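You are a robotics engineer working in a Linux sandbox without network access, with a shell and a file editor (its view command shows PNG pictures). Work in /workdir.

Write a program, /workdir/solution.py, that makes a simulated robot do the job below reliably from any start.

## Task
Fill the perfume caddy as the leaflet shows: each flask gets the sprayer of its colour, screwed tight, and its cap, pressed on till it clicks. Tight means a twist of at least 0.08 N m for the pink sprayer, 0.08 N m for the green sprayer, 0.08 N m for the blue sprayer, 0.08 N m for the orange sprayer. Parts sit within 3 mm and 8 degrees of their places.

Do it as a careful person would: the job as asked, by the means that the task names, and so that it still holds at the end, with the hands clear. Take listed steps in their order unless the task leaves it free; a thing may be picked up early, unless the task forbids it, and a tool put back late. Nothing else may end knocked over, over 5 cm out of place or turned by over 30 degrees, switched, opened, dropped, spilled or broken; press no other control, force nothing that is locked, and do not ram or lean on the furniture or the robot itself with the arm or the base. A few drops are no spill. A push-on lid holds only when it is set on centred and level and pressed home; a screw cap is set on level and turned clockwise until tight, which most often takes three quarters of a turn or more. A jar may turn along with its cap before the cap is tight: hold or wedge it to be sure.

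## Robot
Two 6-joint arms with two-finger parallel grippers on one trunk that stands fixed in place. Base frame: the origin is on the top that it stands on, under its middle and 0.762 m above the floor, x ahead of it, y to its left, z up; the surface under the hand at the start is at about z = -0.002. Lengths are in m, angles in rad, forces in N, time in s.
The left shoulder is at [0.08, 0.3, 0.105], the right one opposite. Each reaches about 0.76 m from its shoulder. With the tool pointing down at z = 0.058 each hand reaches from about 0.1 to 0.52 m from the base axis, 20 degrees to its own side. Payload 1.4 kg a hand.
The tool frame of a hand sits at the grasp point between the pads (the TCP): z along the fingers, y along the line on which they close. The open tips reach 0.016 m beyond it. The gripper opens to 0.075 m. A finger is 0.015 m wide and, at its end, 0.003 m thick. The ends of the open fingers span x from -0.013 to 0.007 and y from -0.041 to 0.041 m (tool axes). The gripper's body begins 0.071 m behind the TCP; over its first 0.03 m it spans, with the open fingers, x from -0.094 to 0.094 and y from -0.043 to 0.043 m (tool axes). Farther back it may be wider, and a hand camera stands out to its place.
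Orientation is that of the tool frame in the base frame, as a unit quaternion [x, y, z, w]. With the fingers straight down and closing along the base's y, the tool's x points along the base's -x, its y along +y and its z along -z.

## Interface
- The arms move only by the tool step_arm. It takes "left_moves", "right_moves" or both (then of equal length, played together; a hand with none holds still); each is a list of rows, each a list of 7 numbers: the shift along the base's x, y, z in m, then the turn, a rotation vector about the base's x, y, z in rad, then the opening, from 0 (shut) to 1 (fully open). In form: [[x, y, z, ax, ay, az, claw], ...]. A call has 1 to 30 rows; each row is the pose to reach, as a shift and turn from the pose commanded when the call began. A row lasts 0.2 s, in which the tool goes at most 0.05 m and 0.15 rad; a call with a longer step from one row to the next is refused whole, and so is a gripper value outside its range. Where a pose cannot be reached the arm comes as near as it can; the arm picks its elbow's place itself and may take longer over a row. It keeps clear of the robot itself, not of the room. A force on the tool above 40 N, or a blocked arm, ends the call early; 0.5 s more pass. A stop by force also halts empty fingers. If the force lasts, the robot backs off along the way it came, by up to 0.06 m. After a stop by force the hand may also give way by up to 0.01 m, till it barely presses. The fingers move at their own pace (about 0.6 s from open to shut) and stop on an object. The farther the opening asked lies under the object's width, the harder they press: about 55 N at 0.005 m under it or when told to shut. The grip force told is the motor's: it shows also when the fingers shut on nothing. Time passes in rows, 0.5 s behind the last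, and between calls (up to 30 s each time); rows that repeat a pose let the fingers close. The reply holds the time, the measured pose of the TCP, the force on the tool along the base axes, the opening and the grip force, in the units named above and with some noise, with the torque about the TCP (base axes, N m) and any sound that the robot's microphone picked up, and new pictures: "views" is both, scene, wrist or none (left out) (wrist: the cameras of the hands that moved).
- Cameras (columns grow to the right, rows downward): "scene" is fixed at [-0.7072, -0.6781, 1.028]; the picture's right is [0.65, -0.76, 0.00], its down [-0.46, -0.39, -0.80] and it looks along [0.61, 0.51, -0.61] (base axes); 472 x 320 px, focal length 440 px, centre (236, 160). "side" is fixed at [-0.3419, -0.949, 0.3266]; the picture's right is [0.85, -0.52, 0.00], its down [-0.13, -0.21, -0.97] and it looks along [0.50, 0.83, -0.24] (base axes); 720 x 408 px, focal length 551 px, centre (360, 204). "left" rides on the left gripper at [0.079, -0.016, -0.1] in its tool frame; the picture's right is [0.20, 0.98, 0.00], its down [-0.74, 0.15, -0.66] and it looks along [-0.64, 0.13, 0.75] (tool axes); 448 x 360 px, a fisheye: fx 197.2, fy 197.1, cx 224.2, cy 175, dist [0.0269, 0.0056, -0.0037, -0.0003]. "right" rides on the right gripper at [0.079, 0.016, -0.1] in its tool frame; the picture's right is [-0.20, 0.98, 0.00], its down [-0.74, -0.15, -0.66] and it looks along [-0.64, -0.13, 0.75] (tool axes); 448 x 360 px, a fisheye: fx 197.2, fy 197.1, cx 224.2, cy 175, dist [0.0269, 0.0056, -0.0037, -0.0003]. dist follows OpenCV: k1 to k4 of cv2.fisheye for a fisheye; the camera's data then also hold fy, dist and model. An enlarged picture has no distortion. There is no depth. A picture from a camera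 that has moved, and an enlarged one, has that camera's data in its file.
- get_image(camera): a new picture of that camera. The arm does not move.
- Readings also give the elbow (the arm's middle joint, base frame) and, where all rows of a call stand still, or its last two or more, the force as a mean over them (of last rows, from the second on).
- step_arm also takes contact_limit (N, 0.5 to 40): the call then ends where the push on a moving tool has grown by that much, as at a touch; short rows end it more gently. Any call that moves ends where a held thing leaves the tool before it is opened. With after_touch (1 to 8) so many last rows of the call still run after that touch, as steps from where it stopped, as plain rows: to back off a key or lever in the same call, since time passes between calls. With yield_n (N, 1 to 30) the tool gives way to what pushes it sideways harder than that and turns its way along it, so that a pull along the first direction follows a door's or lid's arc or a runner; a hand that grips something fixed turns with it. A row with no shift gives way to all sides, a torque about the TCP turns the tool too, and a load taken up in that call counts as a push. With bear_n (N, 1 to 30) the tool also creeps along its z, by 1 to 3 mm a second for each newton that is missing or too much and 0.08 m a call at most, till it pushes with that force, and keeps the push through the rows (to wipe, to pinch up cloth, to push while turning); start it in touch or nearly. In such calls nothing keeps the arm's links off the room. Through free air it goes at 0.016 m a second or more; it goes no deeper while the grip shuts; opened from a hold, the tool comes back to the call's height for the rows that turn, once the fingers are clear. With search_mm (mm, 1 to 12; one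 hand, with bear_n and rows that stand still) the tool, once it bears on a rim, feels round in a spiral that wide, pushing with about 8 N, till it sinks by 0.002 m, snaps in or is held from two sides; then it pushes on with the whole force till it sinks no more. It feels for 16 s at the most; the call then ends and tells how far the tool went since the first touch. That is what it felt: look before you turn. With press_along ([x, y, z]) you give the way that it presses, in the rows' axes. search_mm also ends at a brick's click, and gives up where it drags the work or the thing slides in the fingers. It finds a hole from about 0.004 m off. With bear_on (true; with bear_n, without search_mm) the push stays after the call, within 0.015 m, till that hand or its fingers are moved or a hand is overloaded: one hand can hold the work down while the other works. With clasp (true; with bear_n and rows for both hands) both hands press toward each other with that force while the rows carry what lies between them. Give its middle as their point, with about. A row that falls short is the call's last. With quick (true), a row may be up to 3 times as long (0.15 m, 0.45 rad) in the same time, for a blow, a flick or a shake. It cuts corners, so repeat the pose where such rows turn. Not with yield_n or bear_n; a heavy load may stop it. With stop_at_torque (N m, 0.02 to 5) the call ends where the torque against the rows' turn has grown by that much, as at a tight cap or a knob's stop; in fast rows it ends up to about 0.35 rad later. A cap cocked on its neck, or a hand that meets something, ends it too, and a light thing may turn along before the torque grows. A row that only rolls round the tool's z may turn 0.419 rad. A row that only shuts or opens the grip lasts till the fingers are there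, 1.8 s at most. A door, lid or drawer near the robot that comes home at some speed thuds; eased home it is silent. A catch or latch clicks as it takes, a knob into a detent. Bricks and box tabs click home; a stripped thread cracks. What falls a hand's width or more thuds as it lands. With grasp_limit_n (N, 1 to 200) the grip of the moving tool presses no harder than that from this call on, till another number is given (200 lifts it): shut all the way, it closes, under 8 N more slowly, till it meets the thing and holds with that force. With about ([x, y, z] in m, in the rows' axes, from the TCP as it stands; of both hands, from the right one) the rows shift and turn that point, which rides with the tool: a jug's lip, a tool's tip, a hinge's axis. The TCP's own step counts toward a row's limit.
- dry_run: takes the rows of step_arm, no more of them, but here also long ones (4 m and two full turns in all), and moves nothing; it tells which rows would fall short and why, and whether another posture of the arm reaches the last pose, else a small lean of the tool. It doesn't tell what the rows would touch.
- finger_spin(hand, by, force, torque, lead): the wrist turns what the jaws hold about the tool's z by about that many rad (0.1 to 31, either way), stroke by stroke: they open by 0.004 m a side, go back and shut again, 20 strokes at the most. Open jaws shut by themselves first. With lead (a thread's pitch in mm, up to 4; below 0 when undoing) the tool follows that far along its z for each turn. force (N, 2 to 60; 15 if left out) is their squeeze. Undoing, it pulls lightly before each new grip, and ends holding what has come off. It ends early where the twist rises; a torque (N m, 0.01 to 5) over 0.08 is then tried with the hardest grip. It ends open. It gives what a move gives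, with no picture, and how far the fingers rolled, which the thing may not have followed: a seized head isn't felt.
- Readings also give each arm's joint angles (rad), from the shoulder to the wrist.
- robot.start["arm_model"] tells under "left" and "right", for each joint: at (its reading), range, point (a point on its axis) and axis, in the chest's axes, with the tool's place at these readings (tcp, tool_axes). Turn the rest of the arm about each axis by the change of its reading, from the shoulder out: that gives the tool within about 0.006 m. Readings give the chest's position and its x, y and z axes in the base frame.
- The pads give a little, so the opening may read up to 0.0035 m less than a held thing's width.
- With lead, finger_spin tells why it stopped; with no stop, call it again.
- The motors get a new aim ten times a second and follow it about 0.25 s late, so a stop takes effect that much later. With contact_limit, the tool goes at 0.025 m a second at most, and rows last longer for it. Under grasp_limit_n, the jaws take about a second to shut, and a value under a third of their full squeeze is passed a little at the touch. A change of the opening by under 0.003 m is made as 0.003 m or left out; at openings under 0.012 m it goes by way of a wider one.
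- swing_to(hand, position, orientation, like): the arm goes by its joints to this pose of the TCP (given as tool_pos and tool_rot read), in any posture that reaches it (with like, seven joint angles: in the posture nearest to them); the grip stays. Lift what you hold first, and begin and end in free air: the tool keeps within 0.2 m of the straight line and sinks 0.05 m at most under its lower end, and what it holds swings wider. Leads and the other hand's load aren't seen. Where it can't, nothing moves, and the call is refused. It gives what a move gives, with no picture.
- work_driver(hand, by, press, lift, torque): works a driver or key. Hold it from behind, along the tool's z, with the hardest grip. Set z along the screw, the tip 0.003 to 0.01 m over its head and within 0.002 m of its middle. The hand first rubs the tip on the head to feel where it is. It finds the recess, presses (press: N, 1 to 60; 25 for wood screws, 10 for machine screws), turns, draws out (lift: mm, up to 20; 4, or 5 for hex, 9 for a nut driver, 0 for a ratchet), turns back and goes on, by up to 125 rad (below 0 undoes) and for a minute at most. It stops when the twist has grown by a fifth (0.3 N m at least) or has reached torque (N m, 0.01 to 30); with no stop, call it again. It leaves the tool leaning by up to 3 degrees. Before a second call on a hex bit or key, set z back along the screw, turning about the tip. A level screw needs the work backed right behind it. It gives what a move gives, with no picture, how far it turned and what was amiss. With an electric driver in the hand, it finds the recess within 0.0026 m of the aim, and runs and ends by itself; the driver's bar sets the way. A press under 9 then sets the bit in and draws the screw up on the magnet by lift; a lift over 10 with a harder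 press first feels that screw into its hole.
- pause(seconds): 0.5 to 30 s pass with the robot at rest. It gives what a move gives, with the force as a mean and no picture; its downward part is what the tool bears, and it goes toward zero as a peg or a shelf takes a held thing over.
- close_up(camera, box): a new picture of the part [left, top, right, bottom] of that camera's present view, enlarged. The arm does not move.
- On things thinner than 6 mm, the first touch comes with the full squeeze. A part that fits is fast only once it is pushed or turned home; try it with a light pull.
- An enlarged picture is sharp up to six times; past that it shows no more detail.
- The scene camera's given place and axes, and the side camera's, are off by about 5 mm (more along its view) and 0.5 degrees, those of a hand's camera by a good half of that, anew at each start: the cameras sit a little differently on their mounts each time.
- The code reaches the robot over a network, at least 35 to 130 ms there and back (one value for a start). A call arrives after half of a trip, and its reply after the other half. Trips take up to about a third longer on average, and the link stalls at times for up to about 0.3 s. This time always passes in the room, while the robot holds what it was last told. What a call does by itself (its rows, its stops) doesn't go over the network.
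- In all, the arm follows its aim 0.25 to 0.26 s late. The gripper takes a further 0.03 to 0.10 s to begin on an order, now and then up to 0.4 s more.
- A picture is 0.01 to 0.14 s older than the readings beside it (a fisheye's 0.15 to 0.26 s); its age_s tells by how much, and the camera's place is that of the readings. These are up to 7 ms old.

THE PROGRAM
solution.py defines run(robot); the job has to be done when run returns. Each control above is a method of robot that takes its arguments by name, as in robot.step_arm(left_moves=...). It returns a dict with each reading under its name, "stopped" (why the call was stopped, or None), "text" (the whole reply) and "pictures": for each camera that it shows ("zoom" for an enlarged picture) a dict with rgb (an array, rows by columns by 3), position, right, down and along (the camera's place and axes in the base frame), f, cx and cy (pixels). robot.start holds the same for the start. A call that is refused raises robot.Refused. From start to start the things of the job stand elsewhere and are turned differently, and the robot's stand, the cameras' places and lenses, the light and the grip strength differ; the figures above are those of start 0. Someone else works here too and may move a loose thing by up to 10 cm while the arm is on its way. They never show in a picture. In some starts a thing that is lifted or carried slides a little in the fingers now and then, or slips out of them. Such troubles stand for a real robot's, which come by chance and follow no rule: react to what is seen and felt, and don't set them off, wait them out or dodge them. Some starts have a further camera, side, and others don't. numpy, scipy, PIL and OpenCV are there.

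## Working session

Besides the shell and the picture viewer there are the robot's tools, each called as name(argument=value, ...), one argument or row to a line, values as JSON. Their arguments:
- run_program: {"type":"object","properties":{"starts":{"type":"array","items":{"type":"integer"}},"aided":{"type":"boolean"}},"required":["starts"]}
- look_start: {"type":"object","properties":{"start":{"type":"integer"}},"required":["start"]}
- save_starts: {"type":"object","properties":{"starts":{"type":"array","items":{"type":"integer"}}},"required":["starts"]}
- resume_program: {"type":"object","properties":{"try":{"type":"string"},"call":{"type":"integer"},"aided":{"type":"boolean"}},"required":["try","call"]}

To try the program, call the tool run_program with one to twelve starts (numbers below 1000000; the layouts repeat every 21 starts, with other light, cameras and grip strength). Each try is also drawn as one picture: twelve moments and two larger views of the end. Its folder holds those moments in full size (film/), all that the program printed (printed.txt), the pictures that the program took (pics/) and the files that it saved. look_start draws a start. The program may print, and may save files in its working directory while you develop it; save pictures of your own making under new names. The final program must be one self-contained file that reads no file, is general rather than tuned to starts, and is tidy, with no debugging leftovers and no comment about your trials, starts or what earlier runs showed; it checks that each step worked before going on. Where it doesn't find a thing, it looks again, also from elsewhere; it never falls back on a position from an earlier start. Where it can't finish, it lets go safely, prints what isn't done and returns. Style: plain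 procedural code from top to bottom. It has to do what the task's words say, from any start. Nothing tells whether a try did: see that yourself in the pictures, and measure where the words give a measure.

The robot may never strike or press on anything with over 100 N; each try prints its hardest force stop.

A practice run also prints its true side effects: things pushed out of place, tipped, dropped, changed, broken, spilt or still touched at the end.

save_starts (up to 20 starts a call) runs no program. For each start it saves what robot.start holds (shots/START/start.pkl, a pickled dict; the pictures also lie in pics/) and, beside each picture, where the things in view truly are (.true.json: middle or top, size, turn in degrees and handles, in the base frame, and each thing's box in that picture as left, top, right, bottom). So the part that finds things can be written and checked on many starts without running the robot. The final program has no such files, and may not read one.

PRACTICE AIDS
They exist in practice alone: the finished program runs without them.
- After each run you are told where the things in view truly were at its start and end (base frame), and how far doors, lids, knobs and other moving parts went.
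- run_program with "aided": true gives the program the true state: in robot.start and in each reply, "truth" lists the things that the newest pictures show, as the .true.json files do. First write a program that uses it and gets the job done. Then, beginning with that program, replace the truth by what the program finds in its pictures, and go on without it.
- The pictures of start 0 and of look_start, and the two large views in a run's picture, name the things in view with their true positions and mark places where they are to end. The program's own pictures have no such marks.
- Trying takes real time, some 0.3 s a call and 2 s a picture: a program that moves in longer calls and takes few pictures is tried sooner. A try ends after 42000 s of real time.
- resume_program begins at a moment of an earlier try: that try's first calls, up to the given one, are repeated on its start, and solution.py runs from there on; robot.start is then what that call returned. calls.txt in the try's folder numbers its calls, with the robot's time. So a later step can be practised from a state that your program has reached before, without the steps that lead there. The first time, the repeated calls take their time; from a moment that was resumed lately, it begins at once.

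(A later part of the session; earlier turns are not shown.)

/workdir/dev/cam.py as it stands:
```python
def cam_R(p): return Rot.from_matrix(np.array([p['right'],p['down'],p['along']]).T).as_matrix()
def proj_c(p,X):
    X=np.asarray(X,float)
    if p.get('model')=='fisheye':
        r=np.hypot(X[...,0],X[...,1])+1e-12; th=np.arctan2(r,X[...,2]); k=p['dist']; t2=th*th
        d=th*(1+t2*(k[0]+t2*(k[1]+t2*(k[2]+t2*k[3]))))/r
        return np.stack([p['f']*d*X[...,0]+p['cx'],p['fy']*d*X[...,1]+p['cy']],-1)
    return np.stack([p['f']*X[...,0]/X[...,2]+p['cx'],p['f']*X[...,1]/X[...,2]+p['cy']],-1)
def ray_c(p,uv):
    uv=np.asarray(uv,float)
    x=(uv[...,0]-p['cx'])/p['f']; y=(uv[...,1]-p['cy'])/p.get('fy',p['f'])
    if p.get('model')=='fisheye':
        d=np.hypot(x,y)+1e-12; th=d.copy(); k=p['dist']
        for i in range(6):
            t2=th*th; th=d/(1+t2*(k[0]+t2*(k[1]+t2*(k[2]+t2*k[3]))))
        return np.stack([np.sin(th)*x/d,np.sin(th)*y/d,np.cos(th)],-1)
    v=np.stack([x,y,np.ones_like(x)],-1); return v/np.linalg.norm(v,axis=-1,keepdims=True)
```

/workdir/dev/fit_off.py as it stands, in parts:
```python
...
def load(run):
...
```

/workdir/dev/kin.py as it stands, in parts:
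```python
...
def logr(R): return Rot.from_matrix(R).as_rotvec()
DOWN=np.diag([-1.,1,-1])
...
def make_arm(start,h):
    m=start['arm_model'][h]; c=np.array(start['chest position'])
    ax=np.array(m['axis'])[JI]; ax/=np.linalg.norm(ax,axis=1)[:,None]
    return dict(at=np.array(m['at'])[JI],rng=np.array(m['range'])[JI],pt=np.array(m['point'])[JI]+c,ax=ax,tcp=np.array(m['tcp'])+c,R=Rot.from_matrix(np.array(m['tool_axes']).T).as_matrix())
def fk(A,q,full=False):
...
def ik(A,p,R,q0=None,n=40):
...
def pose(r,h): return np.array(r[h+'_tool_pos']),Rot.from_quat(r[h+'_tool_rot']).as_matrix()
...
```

```bash
cd /workdir; cat runs/005*/log.txt | tr -s ' '
```

```text
[ 31.98 -12.18 18.52 -8.17 0.24 31.76] | [ 0.17 -0.44 0.14 -0.29 0.39 0.17] | [1.1 0.2 1.3] [3.7, 1.6, 1.1] [-0.01, 0.04, 0.02] None 3.9
[0. 0. 0. 0. 0. 0.] | [ 0.17 -0.44 0.14 -0.29 0.39 0.17] | [1.1 0.2 1.3] [2.8, 2.5, 0.3] [0.02, 0.04, 0.01] None 4.9
[0. 0. 0. 0. 0. 0.] | [ 0.17 -0.44 0.14 -0.29 0.39 0.17] | [1.1 0.2 1.3] [3.6, 0.9, 0.5] [0.0, 0.03, 0.05] None 7.7
[2.86 2.86 2.86 2.86 2.86 2.86] | [ 0.06 0.93 -0.09 0.28 0.16 -0.18] | [-0.08 -0.53 -3.42] [0.6, -0.1, 0.9] [0.05, 0.0, 0.02] None 8.8
[0. 0. 0. 0. 0. 0.] | [ 0.06 0.93 -0.09 0.28 0.16 -0.18] | [-0.08 -0.53 -3.42] [-0.2, -0.5, 1.3] [0.05, 0.02, 0.05] None 10.4
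[-2.86 -2.86 -2.86 -2.86 -2.86 -2.86] | [-0.23 -1.13 -0.04 -0.52 -0.53 -0.23] | [2.1 1.1 5.5] [-1.8, 0.6, -4.0] [-0.01, -0.04, -0.06] None 11.6
[0. 0. 0. 0. 0. 0.] | [-0.34 -1.13 -0.04 -0.52 -0.53 -0.23] | [1.9 0.9 5.4] [-0.6, 0.2, -2.2] [-0.06, -0.03, -0.04] None 13.2
[2.86 2.86 2.86 2.86 2.86 2.86] | [0.23 0.7 0.31 0.28 0.27 0.11] | [-2.38 -1.13 -3.92] [-0.3, -0.2, 0.9] [0.03, -0.02, 0.03] None 14.4
[0. 0. 0. 0. 0. 0.] | [0.23 0.7 0.31 0.28 0.27 0.11] | [-2.38 -1.13 -3.92] [0.7, -0.7, 2.2] [0.04, -0.02, 0.02] None 16.0
[-0.17 -0.17 -0.17 -0.17 -0.17 -0.17] | [ 0.17 0.36 0.14 0.11 0.22 -0.06] | [-0.57 -0.3 -2.26] [-0.1, 0.2, 1.1] [0.01, 0.02, 0.02] None 17.0
[-0.17 -0.17 -0.17 -0.17 -0.17 -0.17] | [ 0. 0.19 -0.04 -0.06 0.04 -0.23] | [ 0.74 0.02 -1.08] [-0.4, -1.3, -0.6] [0.0, 0.0, 0.01] None 17.9
[-0.17 -0.17 -0.17 -0.17 -0.17 -0.17] | [-0.06 0.01 -0.21 -0.17 -0.13 -0.41] | [1.25 0.73 0.62] [0.2, -0.7, -0.3] [0.0, -0.01, -0.03] None 18.9
[-0.17 -0.17 -0.17 -0.17 -0.17 -0.17] | [-0.17 -0.16 -0.27 -0. -0.3 -0.46] | [1.56 0.83 1.73] [-0.3, 1.7, -1.4] [-0.05, -0.01, -0.04] None 19.9
[-0.17 -0.17 -0.17 -0.17 -0.17 -0.17] | [-0.11 -0.33 -0.44 -0.29 -0.19 0.05] | [2.87 1.82 2.66] [-1.1, 0.8, -2.6] [-0.04, -0.02, -0.03] None 20.9
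[-0.17 -0.17 -0.17 -0.17 -0.17 -0.17] | [-0.4 -0.39 -0.44 -0.29 -0.36 -0.18] | [3.19 1.3 3.11] [-0.6, -0.5, -1.7] [-0.01, 0.01, -0.06] None 21.9
[-0.17 -0.17 -0.17 -0.17 -0.17 -0.17] | [-0.17 -0.56 -0.61 -0.12 -0.24 -0.35] | [3.3 1.47 4.47] [0.7, 0.4, -1.3] [-0.05, 0.03, -0.04] None 22.9
[-0.17 -0.17 -0.17 -0.17 -0.17 -0.17] | [-0.34 -0.16 -0.67 -0.12 -0.41 -0.46] | [3.21 1.12 3.16] [1.0, 0.5, -1.0] [-0.05, -0.03, -0.05] None 23.9
[-0.17 -0.17 -0.17 -0.17 -0.17 -0.17] | [-0.23 -0.44 -0.72 -0.06 -0.19 -0.29] | [3.42 1.37 4.26] [0.7, 1.6, -1.5] [-0.04, 0.02, -0.02] None 24.9
[-0.17 -0.17 -0.17 -0.17 -0.17 -0.17] | [-0.17 -0.62 -0.32 -0.23 -0.36 -0.46] | [2.34 1.1 3.67] [-0.8, 0.5, -2.4] [-0.03, 0.0, -0.02] None 25.8
[0.17 0.17 0.17 0.17 0.17 0.17] | [-0.11 -0.44 -0.15 -0. -0.19 -0.29] | [ 0.82 -0.03 2.26] [0.1, 0.6, -0.6] [-0.01, -0.01, 0.02] None 26.8
[0.17 0.17 0.17 0.17 0.17 0.17] | [-0.06 -0.27 0.02 0.17 -0.01 -0.12] | [-0.19 -0.58 0.96] [0.6, 1.2, -0.2] [0.0, 0.0, -0.02] None 27.8
[0.17 0.17 0.17 0.17 0.17 0.17] | [ 0.11 -0.1 0.14 0.28 0.04 0.05] | [-1.6 -0.63 -0.13] [0.2, 0.6, 1.5] [0.02, -0.03, 0.01] None 28.8
[0.17 0.17 0.17 0.17 0.17 0.17] | [ 0.23 0.07 -0.04 0.23 0.04 0.11] | [-1.41 0.7 -0.59] [0.2, 0.9, 0.3] [0.02, -0.02, 0.0] None 29.8
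[0.17 0.17 0.17 0.17 0.17 0.17] | [0.29 0.13 0.14 0.23 0.1 0.17] | [-1.63 0.22 -0.94] [0.6, -1.0, -0.8] [0.04, -0.03, 0.03] None 30.8
[0.17 0.17 0.17 0.17 0.17 0.17] | [ 0.23 0.24 0.25 0.17 -0.01 0.05] | [-2.14 0.13 -1.97] [-0.5, -2.0, -0.5] [0.03, -0.02, -0.01] None 31.8
[0.17 0.17 0.17 0.17 0.17 0.17] | [0.4 0.41 0.42 0.23 0.16 0.22] | [-3.15 -0.07 -3.18] [-0.7, -1.1, 0.9] [-0.02, 0.02, 0.02] None 32.7
[0.17 0.17 0.17 0.17 0.17 0.17] | [ 0.17 0.3 0.59 -0.06 0.04 -0. ] | [-2.56 -0.98 -3.48] [0.0, 0.3, 0.0] [0.04, -0.01, 0.02] None 33.7
[0.17 0.17 0.17 0.17 0.17 0.17] | [0.34 0.47 0.14 0.11 0.22 0.17] | [-1.47 0.4 -2.36] [1.1, 0.3, 1.0] [0.02, 0.04, 0.0] None 34.7
[0.17 0.17 0.17 0.17 0.17 0.17] | [0.34 0.53 0.19 0.17 0.04 0.05] | [-2.18 -0.03 -2.92] [0.3, 0.1, 1.0] [0.04, 0.04, 0.01] None 35.7
[-23.19 -32.08 25.34 -7.01 -4.58 -23.19] | [-0.67 -0.27 0.16 -0.03 -0.53 -0.67] | [ 0.13 -0.85 0.21] [2.9, 0.8, 0.8] [-0.02, 0.01, -0.05] None 38.9
[2.86 2.86 2.86 2.86 2.86 2.86] | [-0.1 0.08 0.21 0.09 0.04 0.01] | [-1.09 -0.89 -0.97] [-0.6, -0.7, -0.1] [0.04, -0.03, 0.05] None 40.1
[-2.86 -2.86 -2.86 -2.86 -2.86 -2.86] | [-0.44 0.13 -0.82 -0.37 -0.3 -0.44] | [5.33 0.45 2.51] [-0.7, 0.0, -1.3] [0.0, 0.02, -0.01] None 41.2
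[1.72 1.72 1.72 1.72 1.72 1.72] | [-0.15 0.53 0.16 0.26 0.1 -0.04] | [-1.7 -1.2 -1.9] [1.5, -0.3, 1.4] [0.04, -0.04, -0.01] None 42.2
[-24.37 37.87 -45.81 2.78 -1.72 -24.37] | [-0.58 0.7 -0.85 0.47 -0.41 -0.7 ] | [ 1.27 -3.31 -0.67] [-5.1, 1.0, -2.1] [-0.02, 0.0, -0.06] None 46.2
[2.86 2.86 2.86 2.86 2.86 2.86] | [-0.06 0.59 -0.28 0.81 0.16 -0.12] | [-2.5 -0.48 -1.36] [0.8, -1.0, 1.8] [0.04, -0.01, 0.03] None 47.4
[-2.86 -2.86 -2.86 -2.86 -2.86 -2.86] | [-0.29 -0.9 -0.51 0.06 -0.24 -0.41] | [ 1.97 -2.31 7.23] [0.3, 0.3, -1.9] [-0.03, 0.03, 0.01] None 48.6
[1.72 1.72 1.72 1.72 1.72 1.72] | [ 0.22 0.36 -0.11 0.47 0.22 0.1 ] | [-1.3 1.1 -1.1] [-1.5, 0.1, 0.1] [0.02, -0.04, 0.02] None 49.6
[ 61.21 9.57 -10.14 -4.59 -1.72 61.21] | [ 5.11 2.94 -0.45 -15.41 -9.7 -6.07] | [ -8.09 84.65 -20.58] [-5.4, -25.8, 5.3] [1.14, -0.86, -1.77] None 54.8
[2.86 2.86 2.86 2.86 2.86 2.86] | [ 6.2 5.69 1.04 -12.37 -10.16 -6.24] | [-30.1 71.56 -45.56] [3.9, -20.1, 16.4] [1.68, -1.1, -1.8] None 56.0
[-2.86 -2.86 -2.86 -2.86 -2.86 -2.86] | [ 4.31 3.12 -1.54 -15.24 -10.44 -6.98] | [ -2.79 84.75 -17.58] [-3.8, -23.9, 5.4] [1.51, -1.06, -2.01] None 57.1
[1.72 1.72 1.72 1.72 1.72 1.72] | [ 5.74 4.72 0.07 -13.52 -9.01 -5.84] | [-18.2 76.4 -36.2] [1.2, -22.4, 11.9] [1.72, -0.76, -1.94] None 58.1
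press
[ 0. 0.85 5.46 -6.31 0. 0. ] | [ 5.23 7.4 1.63 -15.42 -9.81 -7.04] | [-19.3 73.4 -58.9] [0.1, -20.4, 21.6] [2.03, -1.71, -1.85] None 59.7
0.03 [0.2893, -0.0234, 0.0889]
[ 0. 0.17 0.64 -0.81 0. 0. ] | [ 5.23 7.63 2.04 -16. -9.81 -7.04] | [-19.4 73.2 -62.1] [0.0, -21.1, 23.4] [2.45, -2.13, -1.95] None 60.9
0.026 [0.2894, -0.0232, 0.0881]
[ 0. 0.18 0.62 -0.8 0. 0. ] | [ 5.17 7.82 1.86 -15.83 -9.93 -7.27] | [-19.6 72.5 -62.5] [0.0, -21.6, 23.9] [2.12, -1.92, -1.9] None 62.1
0.022 [0.2896, -0.0225, 0.0845]
[ 0. 0.2 0.6 -0.8 0. 0. ] | [ 5.17 8.13 2.06 -16.22 -9.98 -7.27] | [-19.9 72.2 -65.4] [-0.8, -21.3, 25.3] [2.43, -2.32, -1.92] None 63.2
0.018 [0.2899, -0.0222, 0.0834]
[ 0. 0.21 0.58 -0.79 0. 0. ] | [ 5.05 8.62 2.07 -16.21 -10.1 -7.44] | [-20.3 71.8 -68.3] [-2.4, -22.6, 26.0] [2.31, -2.21, -1.86] None 64.4
0.013999999999999999 [0.2903, -0.0218, 0.0823]
[ 0. 0.22 0.56 -0.78 0. 0. ] | [ 5.05 8.78 2.63 -17. -10.1 -7.44] | [-20.3 71.7 -72. ] [-4.2, -24.8, 26.3] [2.79, -2.68, -1.98] None 65.6
0.009999999999999998 [0.2903, -0.0217, 0.082]
[ 0. 0.23 0.55 -0.78 0. 0. ] | [ 5.05 9.01 3.06 -17.66 -10.1 -7.44] | [-20.3 71.6 -75.8] [-4.8, -24.8, 27.5] [2.71, -2.67, -1.93] None 66.8
0.005999999999999998 [0.2903, -0.0216, 0.0818]
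[ 0. 0.24 0.53 -0.77 0. 0. ] | [ 5.17 9.95 3.82 -22.33 -12.28 -9.05] | [-15.8 86.4 -87.3] [-2.6, -4.1, 0.1] [-0.12, 0.02, -0.03] stopped in row 2 (right hand): the force on the tool passed its limit at 40 N (the readings are from after the stop); the commanded pose is now the measured one 67.7
0.0019999999999999983 [0.2858, -0.0364, 0.0893]
[ 0. 0.25 0.51 -0.77 0. 0. ] | [ 5.17 10.2 4.33 -20.8 -11.13 -8.47] | [-19.5 77.4 -89.4] [-1.8, -1.9, 1.7] [0.26, -0.29, -0.24] None 68.9
-0.0020000000000000018 [0.2895, -0.0274, 0.0874]
[ -0. -2.56 -10.05 12.61 -0. -0. ] | [ 5.34 6.73 1.84 -14.72 -10.33 -7.56] | [-20.7 74.6 -55. ] [-4.8, -6.6, -4.9] [-0.04, -0.09, 0.01] None 70.3
[1.15 1.15 1.15 1.15 1.15 1.15] | [ 5.51 7.99 0.64 -13.58 -10.16 -7.5 ] | [-22.9 72.96 -58.56] [3.7, 2.5, 2.2] [-0.02, 0.06, 0.01] None 71.3
[-2.29 -2.29 -2.29 -2.29 -2.29 -2.29] | [ 4.88 5.98 2.93 -15.12 -10.16 -7.33] | [-17.93 73.27 -52.07] [-1.9, -1.9, -2.9] [0.02, -0.03, -0.01] None 72.3
[ 1.15 4.24 12.17 -12.98 1.15 1.15] | [ 6.14 10.23 14.47 -27.3 -9.01 -6.18] | [ -29.4 67.6 -132.5] [-2.0, -2.1, -1.7] [0.01, 0.01, 0.01] stopped in row 3 (right hand): the force on the tool changed by as much as was asked; the commanded pose now lies on the row's line, as far along as the tool got 73.5
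time: 73.5
left_tool_pos: [0.2982, 0.2995, 0.1239]
left_tool_rot: [-0.001, 1.0, 0.004, -0.019]
left_force: [-0.2, 0.2, 0.2]
left_wrist_torque: [0.01, 0.06, -0.03]
left_width: 0.075
left_finger_force: 0.0
left_joint angles: [0.007, 0.073, 0.0, 1.763, 1.346, 1.58, 0.007]
left_elbow: [0.099, 0.3, 0.3679]
right_tool_pos: [0.2994, -0.0176, 0.1225]
right_tool_rot: [0.106, 0.991, -0.064, 0.049]
right_force: [-2.0, -2.1, -1.7]
right_wrist_torque: [0.01, 0.01, 0.01]
right_width: 0.0
right_finger_force: 0.0
right_joint angles: [0.836, 0.529, 0.0, 1.154, 1.504, 1.728, 1.051]
right_elbow: [0.163, -0.1859, 0.3331]
right joints allow a turn about the tool's z of: [0.873, -0.524]
chest position: [0.0001, 0.0, 0.1049]
chest axes: [[1.0, 0.0, 0.0], [0.0, 1.0, 0.0], [0.0, 0.0, 1.0]]
stops so far: 1, the hardest at 40 N
stopped in row 3 (right hand): the force on the tool changed by as much as was asked; the commanded pose now lies on the row's line, as far along as the tool got
[0.2995, -0.0176, 0.1225] [-2.5, -2.8, -3.0]
[0.299, -0.0178, 0.1275] [-1.1, -1.7, -2.0]
right hand would fall short: row 1 (row 1: joint 4 at its end (1 is at the shoulder); short by 0.299 m and 0.0 rad; no clear posture reaches the last pose from here)
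```

```bash
cd /workdir
cat > dev/exp3.py <<'EOF'
def run(robot):
    r=robot.start; h='right'; A=make_arm(r,h); L=[]
    cp,cR=pose(r,h); qc=ik(A,cp,cR)[0]
    def goq(q,tag,hold=0,n=None,**kw):
        nonlocal r,cp,cR,qc
        n=n or int(np.abs(q-qc).max()/0.05)+1; rw=[]
        for i in range(1,n+1+hold):
            p,R=fk(A,qc+(q-qc)*min(i,n)/n); rw.append([*map(float,p-cp),*map(float,logr(R@cR.T)),1.0])
        r=robot.step_arm(right_moves=rw,**kw); cp,cR,qc=p,R,q
        z=robot.close_up(camera=h,box=[140,0,300,140])['pictures']['zoom']
        L.append((tag,q,dict(r),z))
    goq(ik(A,np.array([.28,-.3,.13]),DOWN)[0],'go')
    q0=ik(A,np.array([.3,-.12,.11]),DOWN)[0]
    goq(q0,'go')
    for j in range(6):
        e=np.eye(6)[j]*np.radians(0.1)
        for i in range(20): goq(qc+e,f'j{j}+')
        for i in range(20): goq(qc-e,f'j{j}-')
    rng=np.random.default_rng(0)
    for n in (1,3,10):
        for i in range(8):
            goq(q0-np.radians(1.5)*np.array([1,1,1,-1,1,1]),'back'); goq(q0,f'rep{n}',n=n)
    pickle.dump(L,open('log.pkl','wb'))
EOF
cat dev/kin.py dev/cam.py dev/exp3.py > solution.py
```

```text
(no output)
```

run_program(
  starts=[0],
)

```text
start 0: the program ran to its end; ended at 275 s after 580 calls; force stops 0; side effects: none; picture: runs/006_start0/film.png
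truly, at the start (base frame, m): pink scent flask middle [0.311, 0.293, 0.038], turned 40.0 degrees; green scent flask middle [0.28, 0.167, 0.038], turned -23.0 degrees; blue scent flask middle [0.432, -0.437, 0.038], turned -158.0 degrees; orange scent flask middle [0.262, -0.395, 0.038], turned -132.0 degrees; little funnel middle [0.457, -0.231, 0.019], turned 124.0 degrees; dropper middle [0.278, -0.338, 0.03], turned -47.0 degrees; pink sprayer middle [0.262, 0.29, 0.014], turned -156.0 degrees; pink flask cap middle [0.406, 0.298, 0.017], turned 74.0 degrees; green sprayer middle [0.239, 0.214, 0.014], turned -109.0 degrees; green flask cap middle [0.431, 0.239, 0.017], turned -92.0 degrees; blue sprayer middle [0.395, -0.09, 0.014], turned 123.0 degrees; blue flask cap middle [0.318, -0.383, 0.017], turned -69.0 degrees; orange sprayer middle [0.373, -0.046, 0.014], turned -178.0 degrees; orange flask cap middle [0.254, -0.454, 0.017], turned -147.0 degrees; lipstick stand middle [0.55, -0.256, 0.013], turned 91.0 degrees; perfume caddy middle [0.299, -0.155, 0.021], turned -89.0 degrees
truly, at the end (base frame, m): pink scent flask middle [0.311, 0.293, 0.038], turned 40.0 degrees; green scent flask middle [0.28, 0.167, 0.038], turned -23.0 degrees; blue scent flask middle [0.432, -0.437, 0.038], turned -158.0 degrees; orange scent flask middle [0.262, -0.395, 0.038], turned -132.0 degrees; little funnel middle [0.457, -0.231, 0.019], turned 124.0 degrees; dropper middle [0.278, -0.338, 0.03], turned -47.0 degrees; pink sprayer middle [0.262, 0.29, 0.014], turned -156.0 degrees; pink flask cap middle [0.406, 0.298, 0.017], turned 74.0 degrees; green sprayer middle [0.239, 0.214, 0.014], turned -109.0 degrees; green flask cap middle [0.431, 0.239, 0.017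], turned -92.0 degrees; blue sprayer middle [0.395, -0.09, 0.014], turned 123.0 degrees; blue flask cap middle [0.318, -0.383, 0.017], turned -69.0 degrees; orange sprayer middle [0.373, -0.046, 0.014], turned -178.0 degrees; orange flask cap middle [0.254, -0.454, 0.017], turned -147.0 degrees; perfume caddy middle [0.299, -0.155, 0.021], turned -89.0 degrees; purple work board middle [0.317, -0.062, 0.026], turned -89.0 degrees
```

```bash
cd /workdir; cat > /tmp/t3.py <<'EOF'
exec(open('dev/kin.py').read()); exec(open('dev/cam.py').read())
import itertools
L=pickle.load(open('runs/006_start0/log.pkl','rb')); s=pickle.load(open('shots/0/start.pkl','rb')); A=make_arm(s,'right')
T=[pose(l[2],'right') for l in L]
mt=np.mean([R.T@(l[3]['position']-p) for l,(p,R) in zip(L,T)],0); mR=Rot.from_matrix([R.T@cam_R(l[3]) for l,(p,R) in zip(L,T)]).mean().as_matrix()
def qof(l): R=cam_R(l[3])@mR.T; return ik(A,l[3]['position']-R@mt,R,l[1])[0]
Q=np.array([qof(l) for l in L]); f=lambda a:' '.join('%4d'%round(x*100) for x in np.degrees(a))
G=[cv2.cvtColor(l[3]['rgb'],cv2.COLOR_RGB2GRAY) for l in L]
def true_dq(i0,i,j):
    k=cv2.goodFeaturesToTrack(G[i0],60,0.05,10); k2,st,_=cv2.calcOpticalFlowPyrLK(G[i0],G[i],k,None)
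    z=L[i0][3]; d=ray_c(z,k[:,0])@cam_R(z).T; X=z['position']+d*((0.034-z['position'][2])/d[:,2])[:,None]
    p,R=fk(A,Q[i0]+np.eye(6)[j]*.02); g=(proj_c(z,(X-p-R@mt)@R@mR)-k[:,0])/.02
    return np.median(((k2-k)[:,0]*g).sum(1)/(g*g).sum(1))
for j in range(6):
    I=[i for i,l in enumerate(L) if l[0].startswith(f'j{j}')]; i0=I[0]-1
    print(j,'cmd ',f([L[i][1][j]-Q[i0,j] for i in I])); print('  read',f(Q[I,j]-Q[i0,j])); print('  true',f([true_dq(i0,i,j) for i in I])); print('  others range',f(np.ptp(Q[I],axis=0)))
for n in(1,3,10):
    for i,l in enumerate(L):
        if l[0]==f'rep{n}': print(n,f(l[1]-Q[i]),np.round((fk(A,l[1])[0]-T[i][0])*1000,1))
EOF
python3 /tmp/t3.py
```

```text
0 cmd    41   51   61   71   81   91  101  111  121  131  141  151  161  171  181  191  201  211  221  231  221  211  201  191  181  171  161  151  141  131  121  111  101   91   81   71   61   51   41   31
  read    0   12   28   43   53   53   67   97  110  105  105  105  128  142  152  163  163  178  190  190  182  187  181  176  176  167  161  150  150  144  144  133  134  109  100  100   87   85   51   51
  true    4   18   32   48   63   57   73  101  103  112  112  110  127  137  151  159  159  170  183  184  183  183  183  182  181  178  181  168  171  161  152  139  140  104   95   96   85   71   40   36
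  others range  190   24   36   10   55   29
1 cmd    39   49   59   69   79   89   99  109  119  129  139  149  159  169  179  189  199  209  219  229  219  209  199  189  179  169  159  149  139  129  119  109   99   89   79   69   59   49   39   29
  read   -1    0    0    3   32   33   33   81   80   79   79   86   86   87   94  153  153  153  154  160  160  180  198  198  198  198  196  195  195  193  194  192  148  148  147  149  149  112  110  110
  true   -7   -8   -5   17   44   43   35   47   55   47   46   53   53   52   35  118  117  118  119  118  118  134  100   96   96  100   99   90   93   97   97  104   40   47   37   41   41    8   -1   13
  others range   18  199   49   35   17   18
2 cmd    21   31   41   51   61   71   81   91  101  111  121  131  141  151  161  171  181  191  201  211  201  191  181  171  161  151  141  131  121  111  101   91   81   71   61   51   41   31   21   11
  read    0    3    4   30   30   67   83  105  104  104  105  106  134  132  132  168  210  215  216  212  213  213  213  212  204  204  193  170  169  152  127  111   99  100   91   71   51   50   36   36
  true    0    1   -4   11   11   37   60   71   75   75   75   74   94  105  106  132  166  169  171  169  169  169  169  169  162  163  150  128  134  115  117   86   82   74   74   49   35   35   22   20
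  others range   23   63  216   41    5   12
3 cmd     8   18   28   38   48   58   68   78   88   98  108  118  128  138  148  158  168  178  188  198  188  178  168  158  148  138  128  118  108   98   88   78   68   58   48   38   28   18    8   -2
  read    3    0    1    1   19   18   17   27   28   24   43   83   76   93  109  108  140  140  135  167  167  172  168  166  166  105  106  107  107  109  109   81   81   82   82   64   67   56   56   55
  true    3    2    2    3   15   15   14   21   24   30   37   68   80   95  111  108  139  138  139  166  166  164  165  165  162  112  112  111  113  113  111   86   86   80   80   34   24   10   11   12
  others range   18   20   54  171    4    6
4 cmd     6   16   26   36   46   56   66   76   86   96  106  116  126  136  146  156  166  176  186  196  186  176  166  156  146  136  126  116  106   96   86   76   66   56   46   36   26   16    6   -4
  read    0   25   25   25   25   25   46   45   45   45   45   88   85  105  105  105  123  143  140  157  157  157  157  151  151  151  150  119  118  117  118  118  116   92   92   70   73   73   55   56
  true   -2   21   19   20   19   18   34   36   34   35   31   59   77   97   97   93  114  114  133  150  150  148  150  149  160  162  160  135  122  121  124  123  120  100   97   99   80   80   73   63
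  others range   25    9   41   49  157   15
5 cmd    10   20   30   40   50   60   70   80   90  100  110  120  130  140  150  160  170  180  190  200  190  180  170  160  150  140  130  120  110  100   90   80   70   60   50   40   30   20   10    0
  read    0   19   19   14   14   25   27   29   29  108  109  120  118  126  126  158  165  165  193  191  191  202  202  203  172  173  173  171  172  148  149  149  149  129  130  130   97   75   74   56
  true    0   48   47   53   48   82  105  107  106  107  183  194  193  202  204  235  242  242  259  266  264  278  275  278  251  247  250  252  249  228  232  234  233  230  217  217  178  160  164  141
  others range   25   10   23   17   34  203
1    9   47    7    5   13   -4 [-0.4 -0.2 -3. ]
1   36   70    4   -4   24   13 [-0.7  1.3 -3.6]
1   20   85    9  -22   21   31 [ 0.3  0.7 -4.8]
1   12   72   12    2   22   27 [-0.6 -0.  -4.7]
1   29   88   15   -7   21   40 [-0.6  1.2 -4.8]
1   12   68   48  -46   14   29 [-0.1  0.4 -6.1]
1   20   70    4   10   10   -5 [-1.1  0.3 -3.8]
1   25   55   33   -1   -5   27 [-2.1  0.7 -3.6]
3   -2   45   30  -27   13   -3 [ 0.1 -0.3 -3.2]
3    7   64   32  -34   21    5 [ 0.4 -0.1 -4.7]
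3   27   44   27   -6   38   38 [-0.8  0.1 -4.2]
3   14   69    6    1   28   15 [-0.3  0.1 -3.6]
3   22   35   42  -29   31   36 [-0.4  0.2 -3.7]
3   17   57   35  -31   29   16 [-0.2 -0.  -4.6]
3    5   54   72  -64   34    7 [-0.1 -0.6 -5.8]
3   37   22   32  -13   18   29 [-1.6  0.8 -3.2]
10   25   33   44  -29   30   52 [-0.8  0.4 -3.6]
10   10   64    4   -3   10   15 [-0.2  0.2 -3.6]
10   31   34   43  -33   27   53 [-0.9  0.8 -3.7]
10   14   31   32  -15   14   15 [-0.8 -0.1 -3.1]
10   18   48   41  -24   30   33 [-0.9 -0.  -4.2]
10    9   37    1  -10    6   25 [ 0.1  0.7 -1.9]
10   18   26   26  -23   28   20 [-0.  -0.2 -2.5]
10   20   70  -15   13   24    4 [-0.1  0.3 -3. ]
```

```bash
cd /workdir
cat > /tmp/t4.py <<'EOF'
exec(open('dev/kin.py').read()); exec(open('dev/cam.py').read())
import glob,json
np.set_printoptions(suppress=True,precision=3,linewidth=200)
def ld(f): p=json.load(open(f[:-3]+'json')); p['g']=cv2.imread(f,0).astype(np.float32); return p
fs=sorted(glob.glob('runs/004_start0/pics/*.png'))
for a,b in zip(fs,fs[1:]):
    if 'zoom' in b and ('left' in a or 'right' in a):
        A,Z=ld(a),ld(b)
        uv=np.stack(np.meshgrid(np.arange(448),np.arange(448)),-1)+.5
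        u=(proj_c(A,ray_c(Z,uv))-.5).astype(np.float32)
        W=cv2.remap(A['g'],u[...,0],u[...,1],cv2.INTER_CUBIC); s=Z['f']/A['f']
        cc,M=cv2.findTransformECC(cv2.GaussianBlur(Z['g'],(0,0),s*.5),W,np.eye(2,3,dtype=np.float32),cv2.MOTION_AFFINE)
        print(b[-12:],Z['f'],Z['cx'],Z['cy'],'%.3f'%cc,(M@[224,224,1]-224)/s,(M[:,:2]-np.eye(2)).ravel()*1000, W.mean()/Z['g'].mean())
EOF
python3 /tmp/t4.py; cat runs/002_start0/pics/01[01]_zoom.json | tr -d ' '
```

```text
053_zoom.png 759.7 250.2 223.8 0.989 [-0.251 -0.138] [-1.323  0.558 -0.176 -1.155] 1.1086149
058_zoom.png 759.7 250.2 223.8 0.989 [-0.295 -0.131] [-0.173 -1.33  -0.475 -1.248] 1.1730239
063_zoom.png 759.7 250.2 223.8 0.990 [-0.317 -0.134] [-0.331 -1.561 -0.031 -1.472] 1.1582681
070_zoom.png 453.7 219.9 234.1 0.991 [-0.131 -0.056] [ 0.206 -1.082  0.057  0.088] 1.0823934
075_zoom.png 456.7 221.4 235.8 0.994 [-0.082 -0.061] [-0.13  -0.521  0.113  0.583] 1.0310351
079_zoom.png 457.3 229.0 246.2 0.994 [-0.038 -0.087] [ 0.079 -0.605 -0.074 -0.716] 0.9413424
084_zoom.png 456.1 227.5 238.7 0.994 [-0.041 -0.101] [ 0.467 -0.825 -0.093 -0.522] 1.0071945
{"position":[0.2254,0.2793,0.2719],"right":[-0.2016,0.9795,-0.0032],"down":[0.7421,0.1548,0.6522],"along":[0.6393,0.129,-0.7581],"f":353.5,"cx":361.0,"cy":519.8,"age_s":0.241}{"position":[0.2254,0.2793,0.2719],"right":[-0.2016,0.9795,-0.0032],"down":[0.7421,0.1548,0.6522],"along":[0.6393,0.129,-0.7581],"f":991.4,"cx":203.6,"cy":825.3,"age_s":0.221}
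```

```bash
cd /workdir; mkdir -p src; python3 - <<'EOF'
exec(open('dev/kin.py').read())
np.set_printoptions(suppress=True,precision=5,linewidth=200)
o=[]
for i in range(17):
  s=pickle.load(open(f'shots/{i}/start.pkl','rb'))
  for h in('right','left'):
    A=make_arm(s,h); p,R,P,W=fk(A,np.array([0,0,np.pi/2,np.pi/2,np.pi/2,0]),True)
    o.append(np.vstack([P,p,R,W]))
    if i<3:
        t,Rt=pose(s,h); c=s['pictures'][h]; print(Rt.T@(c['position']-t),Rt.T@c['along'],c['f'],c['cx'],c['cy'],c['dist'])
o=np.array(o); print(o[::2].mean(0),o[::2].std(0).max(),o[1::2].mean(0)[:7])
EOF
```

```text
[ 0.07955  0.01629 -0.09814] [-0.64475 -0.13352  0.75263] 197.2 224.2 175.0 [ 0.0269  0.0056 -0.0037 -0.0003]
[ 0.0794  -0.0169  -0.09924] [-0.64367  0.13303  0.75368] 197.2 224.2 175.0 [ 0.0269  0.0056 -0.0037 -0.0003]
[ 0.07955  0.01618 -0.0984 ] [-0.64326 -0.1347   0.75377] 197.2 224.2 175.0 [ 0.0269  0.0056 -0.0037 -0.0003]
[ 0.07943 -0.01744 -0.09918] [-0.64443  0.13228  0.75314] 197.2 224.2 175.0 [ 0.0269  0.0056 -0.0037 -0.0003]
[ 0.07955  0.01628 -0.09863] [-0.64305 -0.13233  0.75431] 197.2 224.2 175.0 [ 0.0269  0.0056 -0.0037 -0.0003]
[ 0.0794  -0.0175  -0.09944] [-0.64246  0.13426  0.75443] 197.2 224.2 175.0 [ 0.0269  0.0056 -0.0037 -0.0003]
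[[ 0.06001 -0.29998  0.06412]
 [ 0.08001 -0.29994  0.10502]
 [ 0.08    -0.29995  0.36906]
 [ 0.32501 -0.29994  0.42905]
 [ 0.36449 -0.29998  0.35506]
 [ 0.325   -0.29998  0.31975]
 [ 0.281   -0.29996  0.18876]
 [-1.      -0.00001  0.     ]
 [-0.00001  1.       0.00001]
 [-0.       0.00001 -1.     ]
 [ 0.       0.       1.     ]
 [-0.00001  1.       0.     ]
 [-0.00001  1.      -0.     ]
 [-0.00001  1.       0.     ]
 [-1.       0.       0.     ]
 [ 0.00001  0.00001 -1.     ]] 0.0001249433916017831 [[0.06001 0.30002 0.06412]
 [0.08001 0.3     0.10502]
 [0.07999 0.3     0.36907]
 [0.32499 0.29999 0.42906]
 [0.36448 0.30003 0.35506]
 [0.325   0.30003 0.31976]
 [0.281   0.30002 0.18875]]
```

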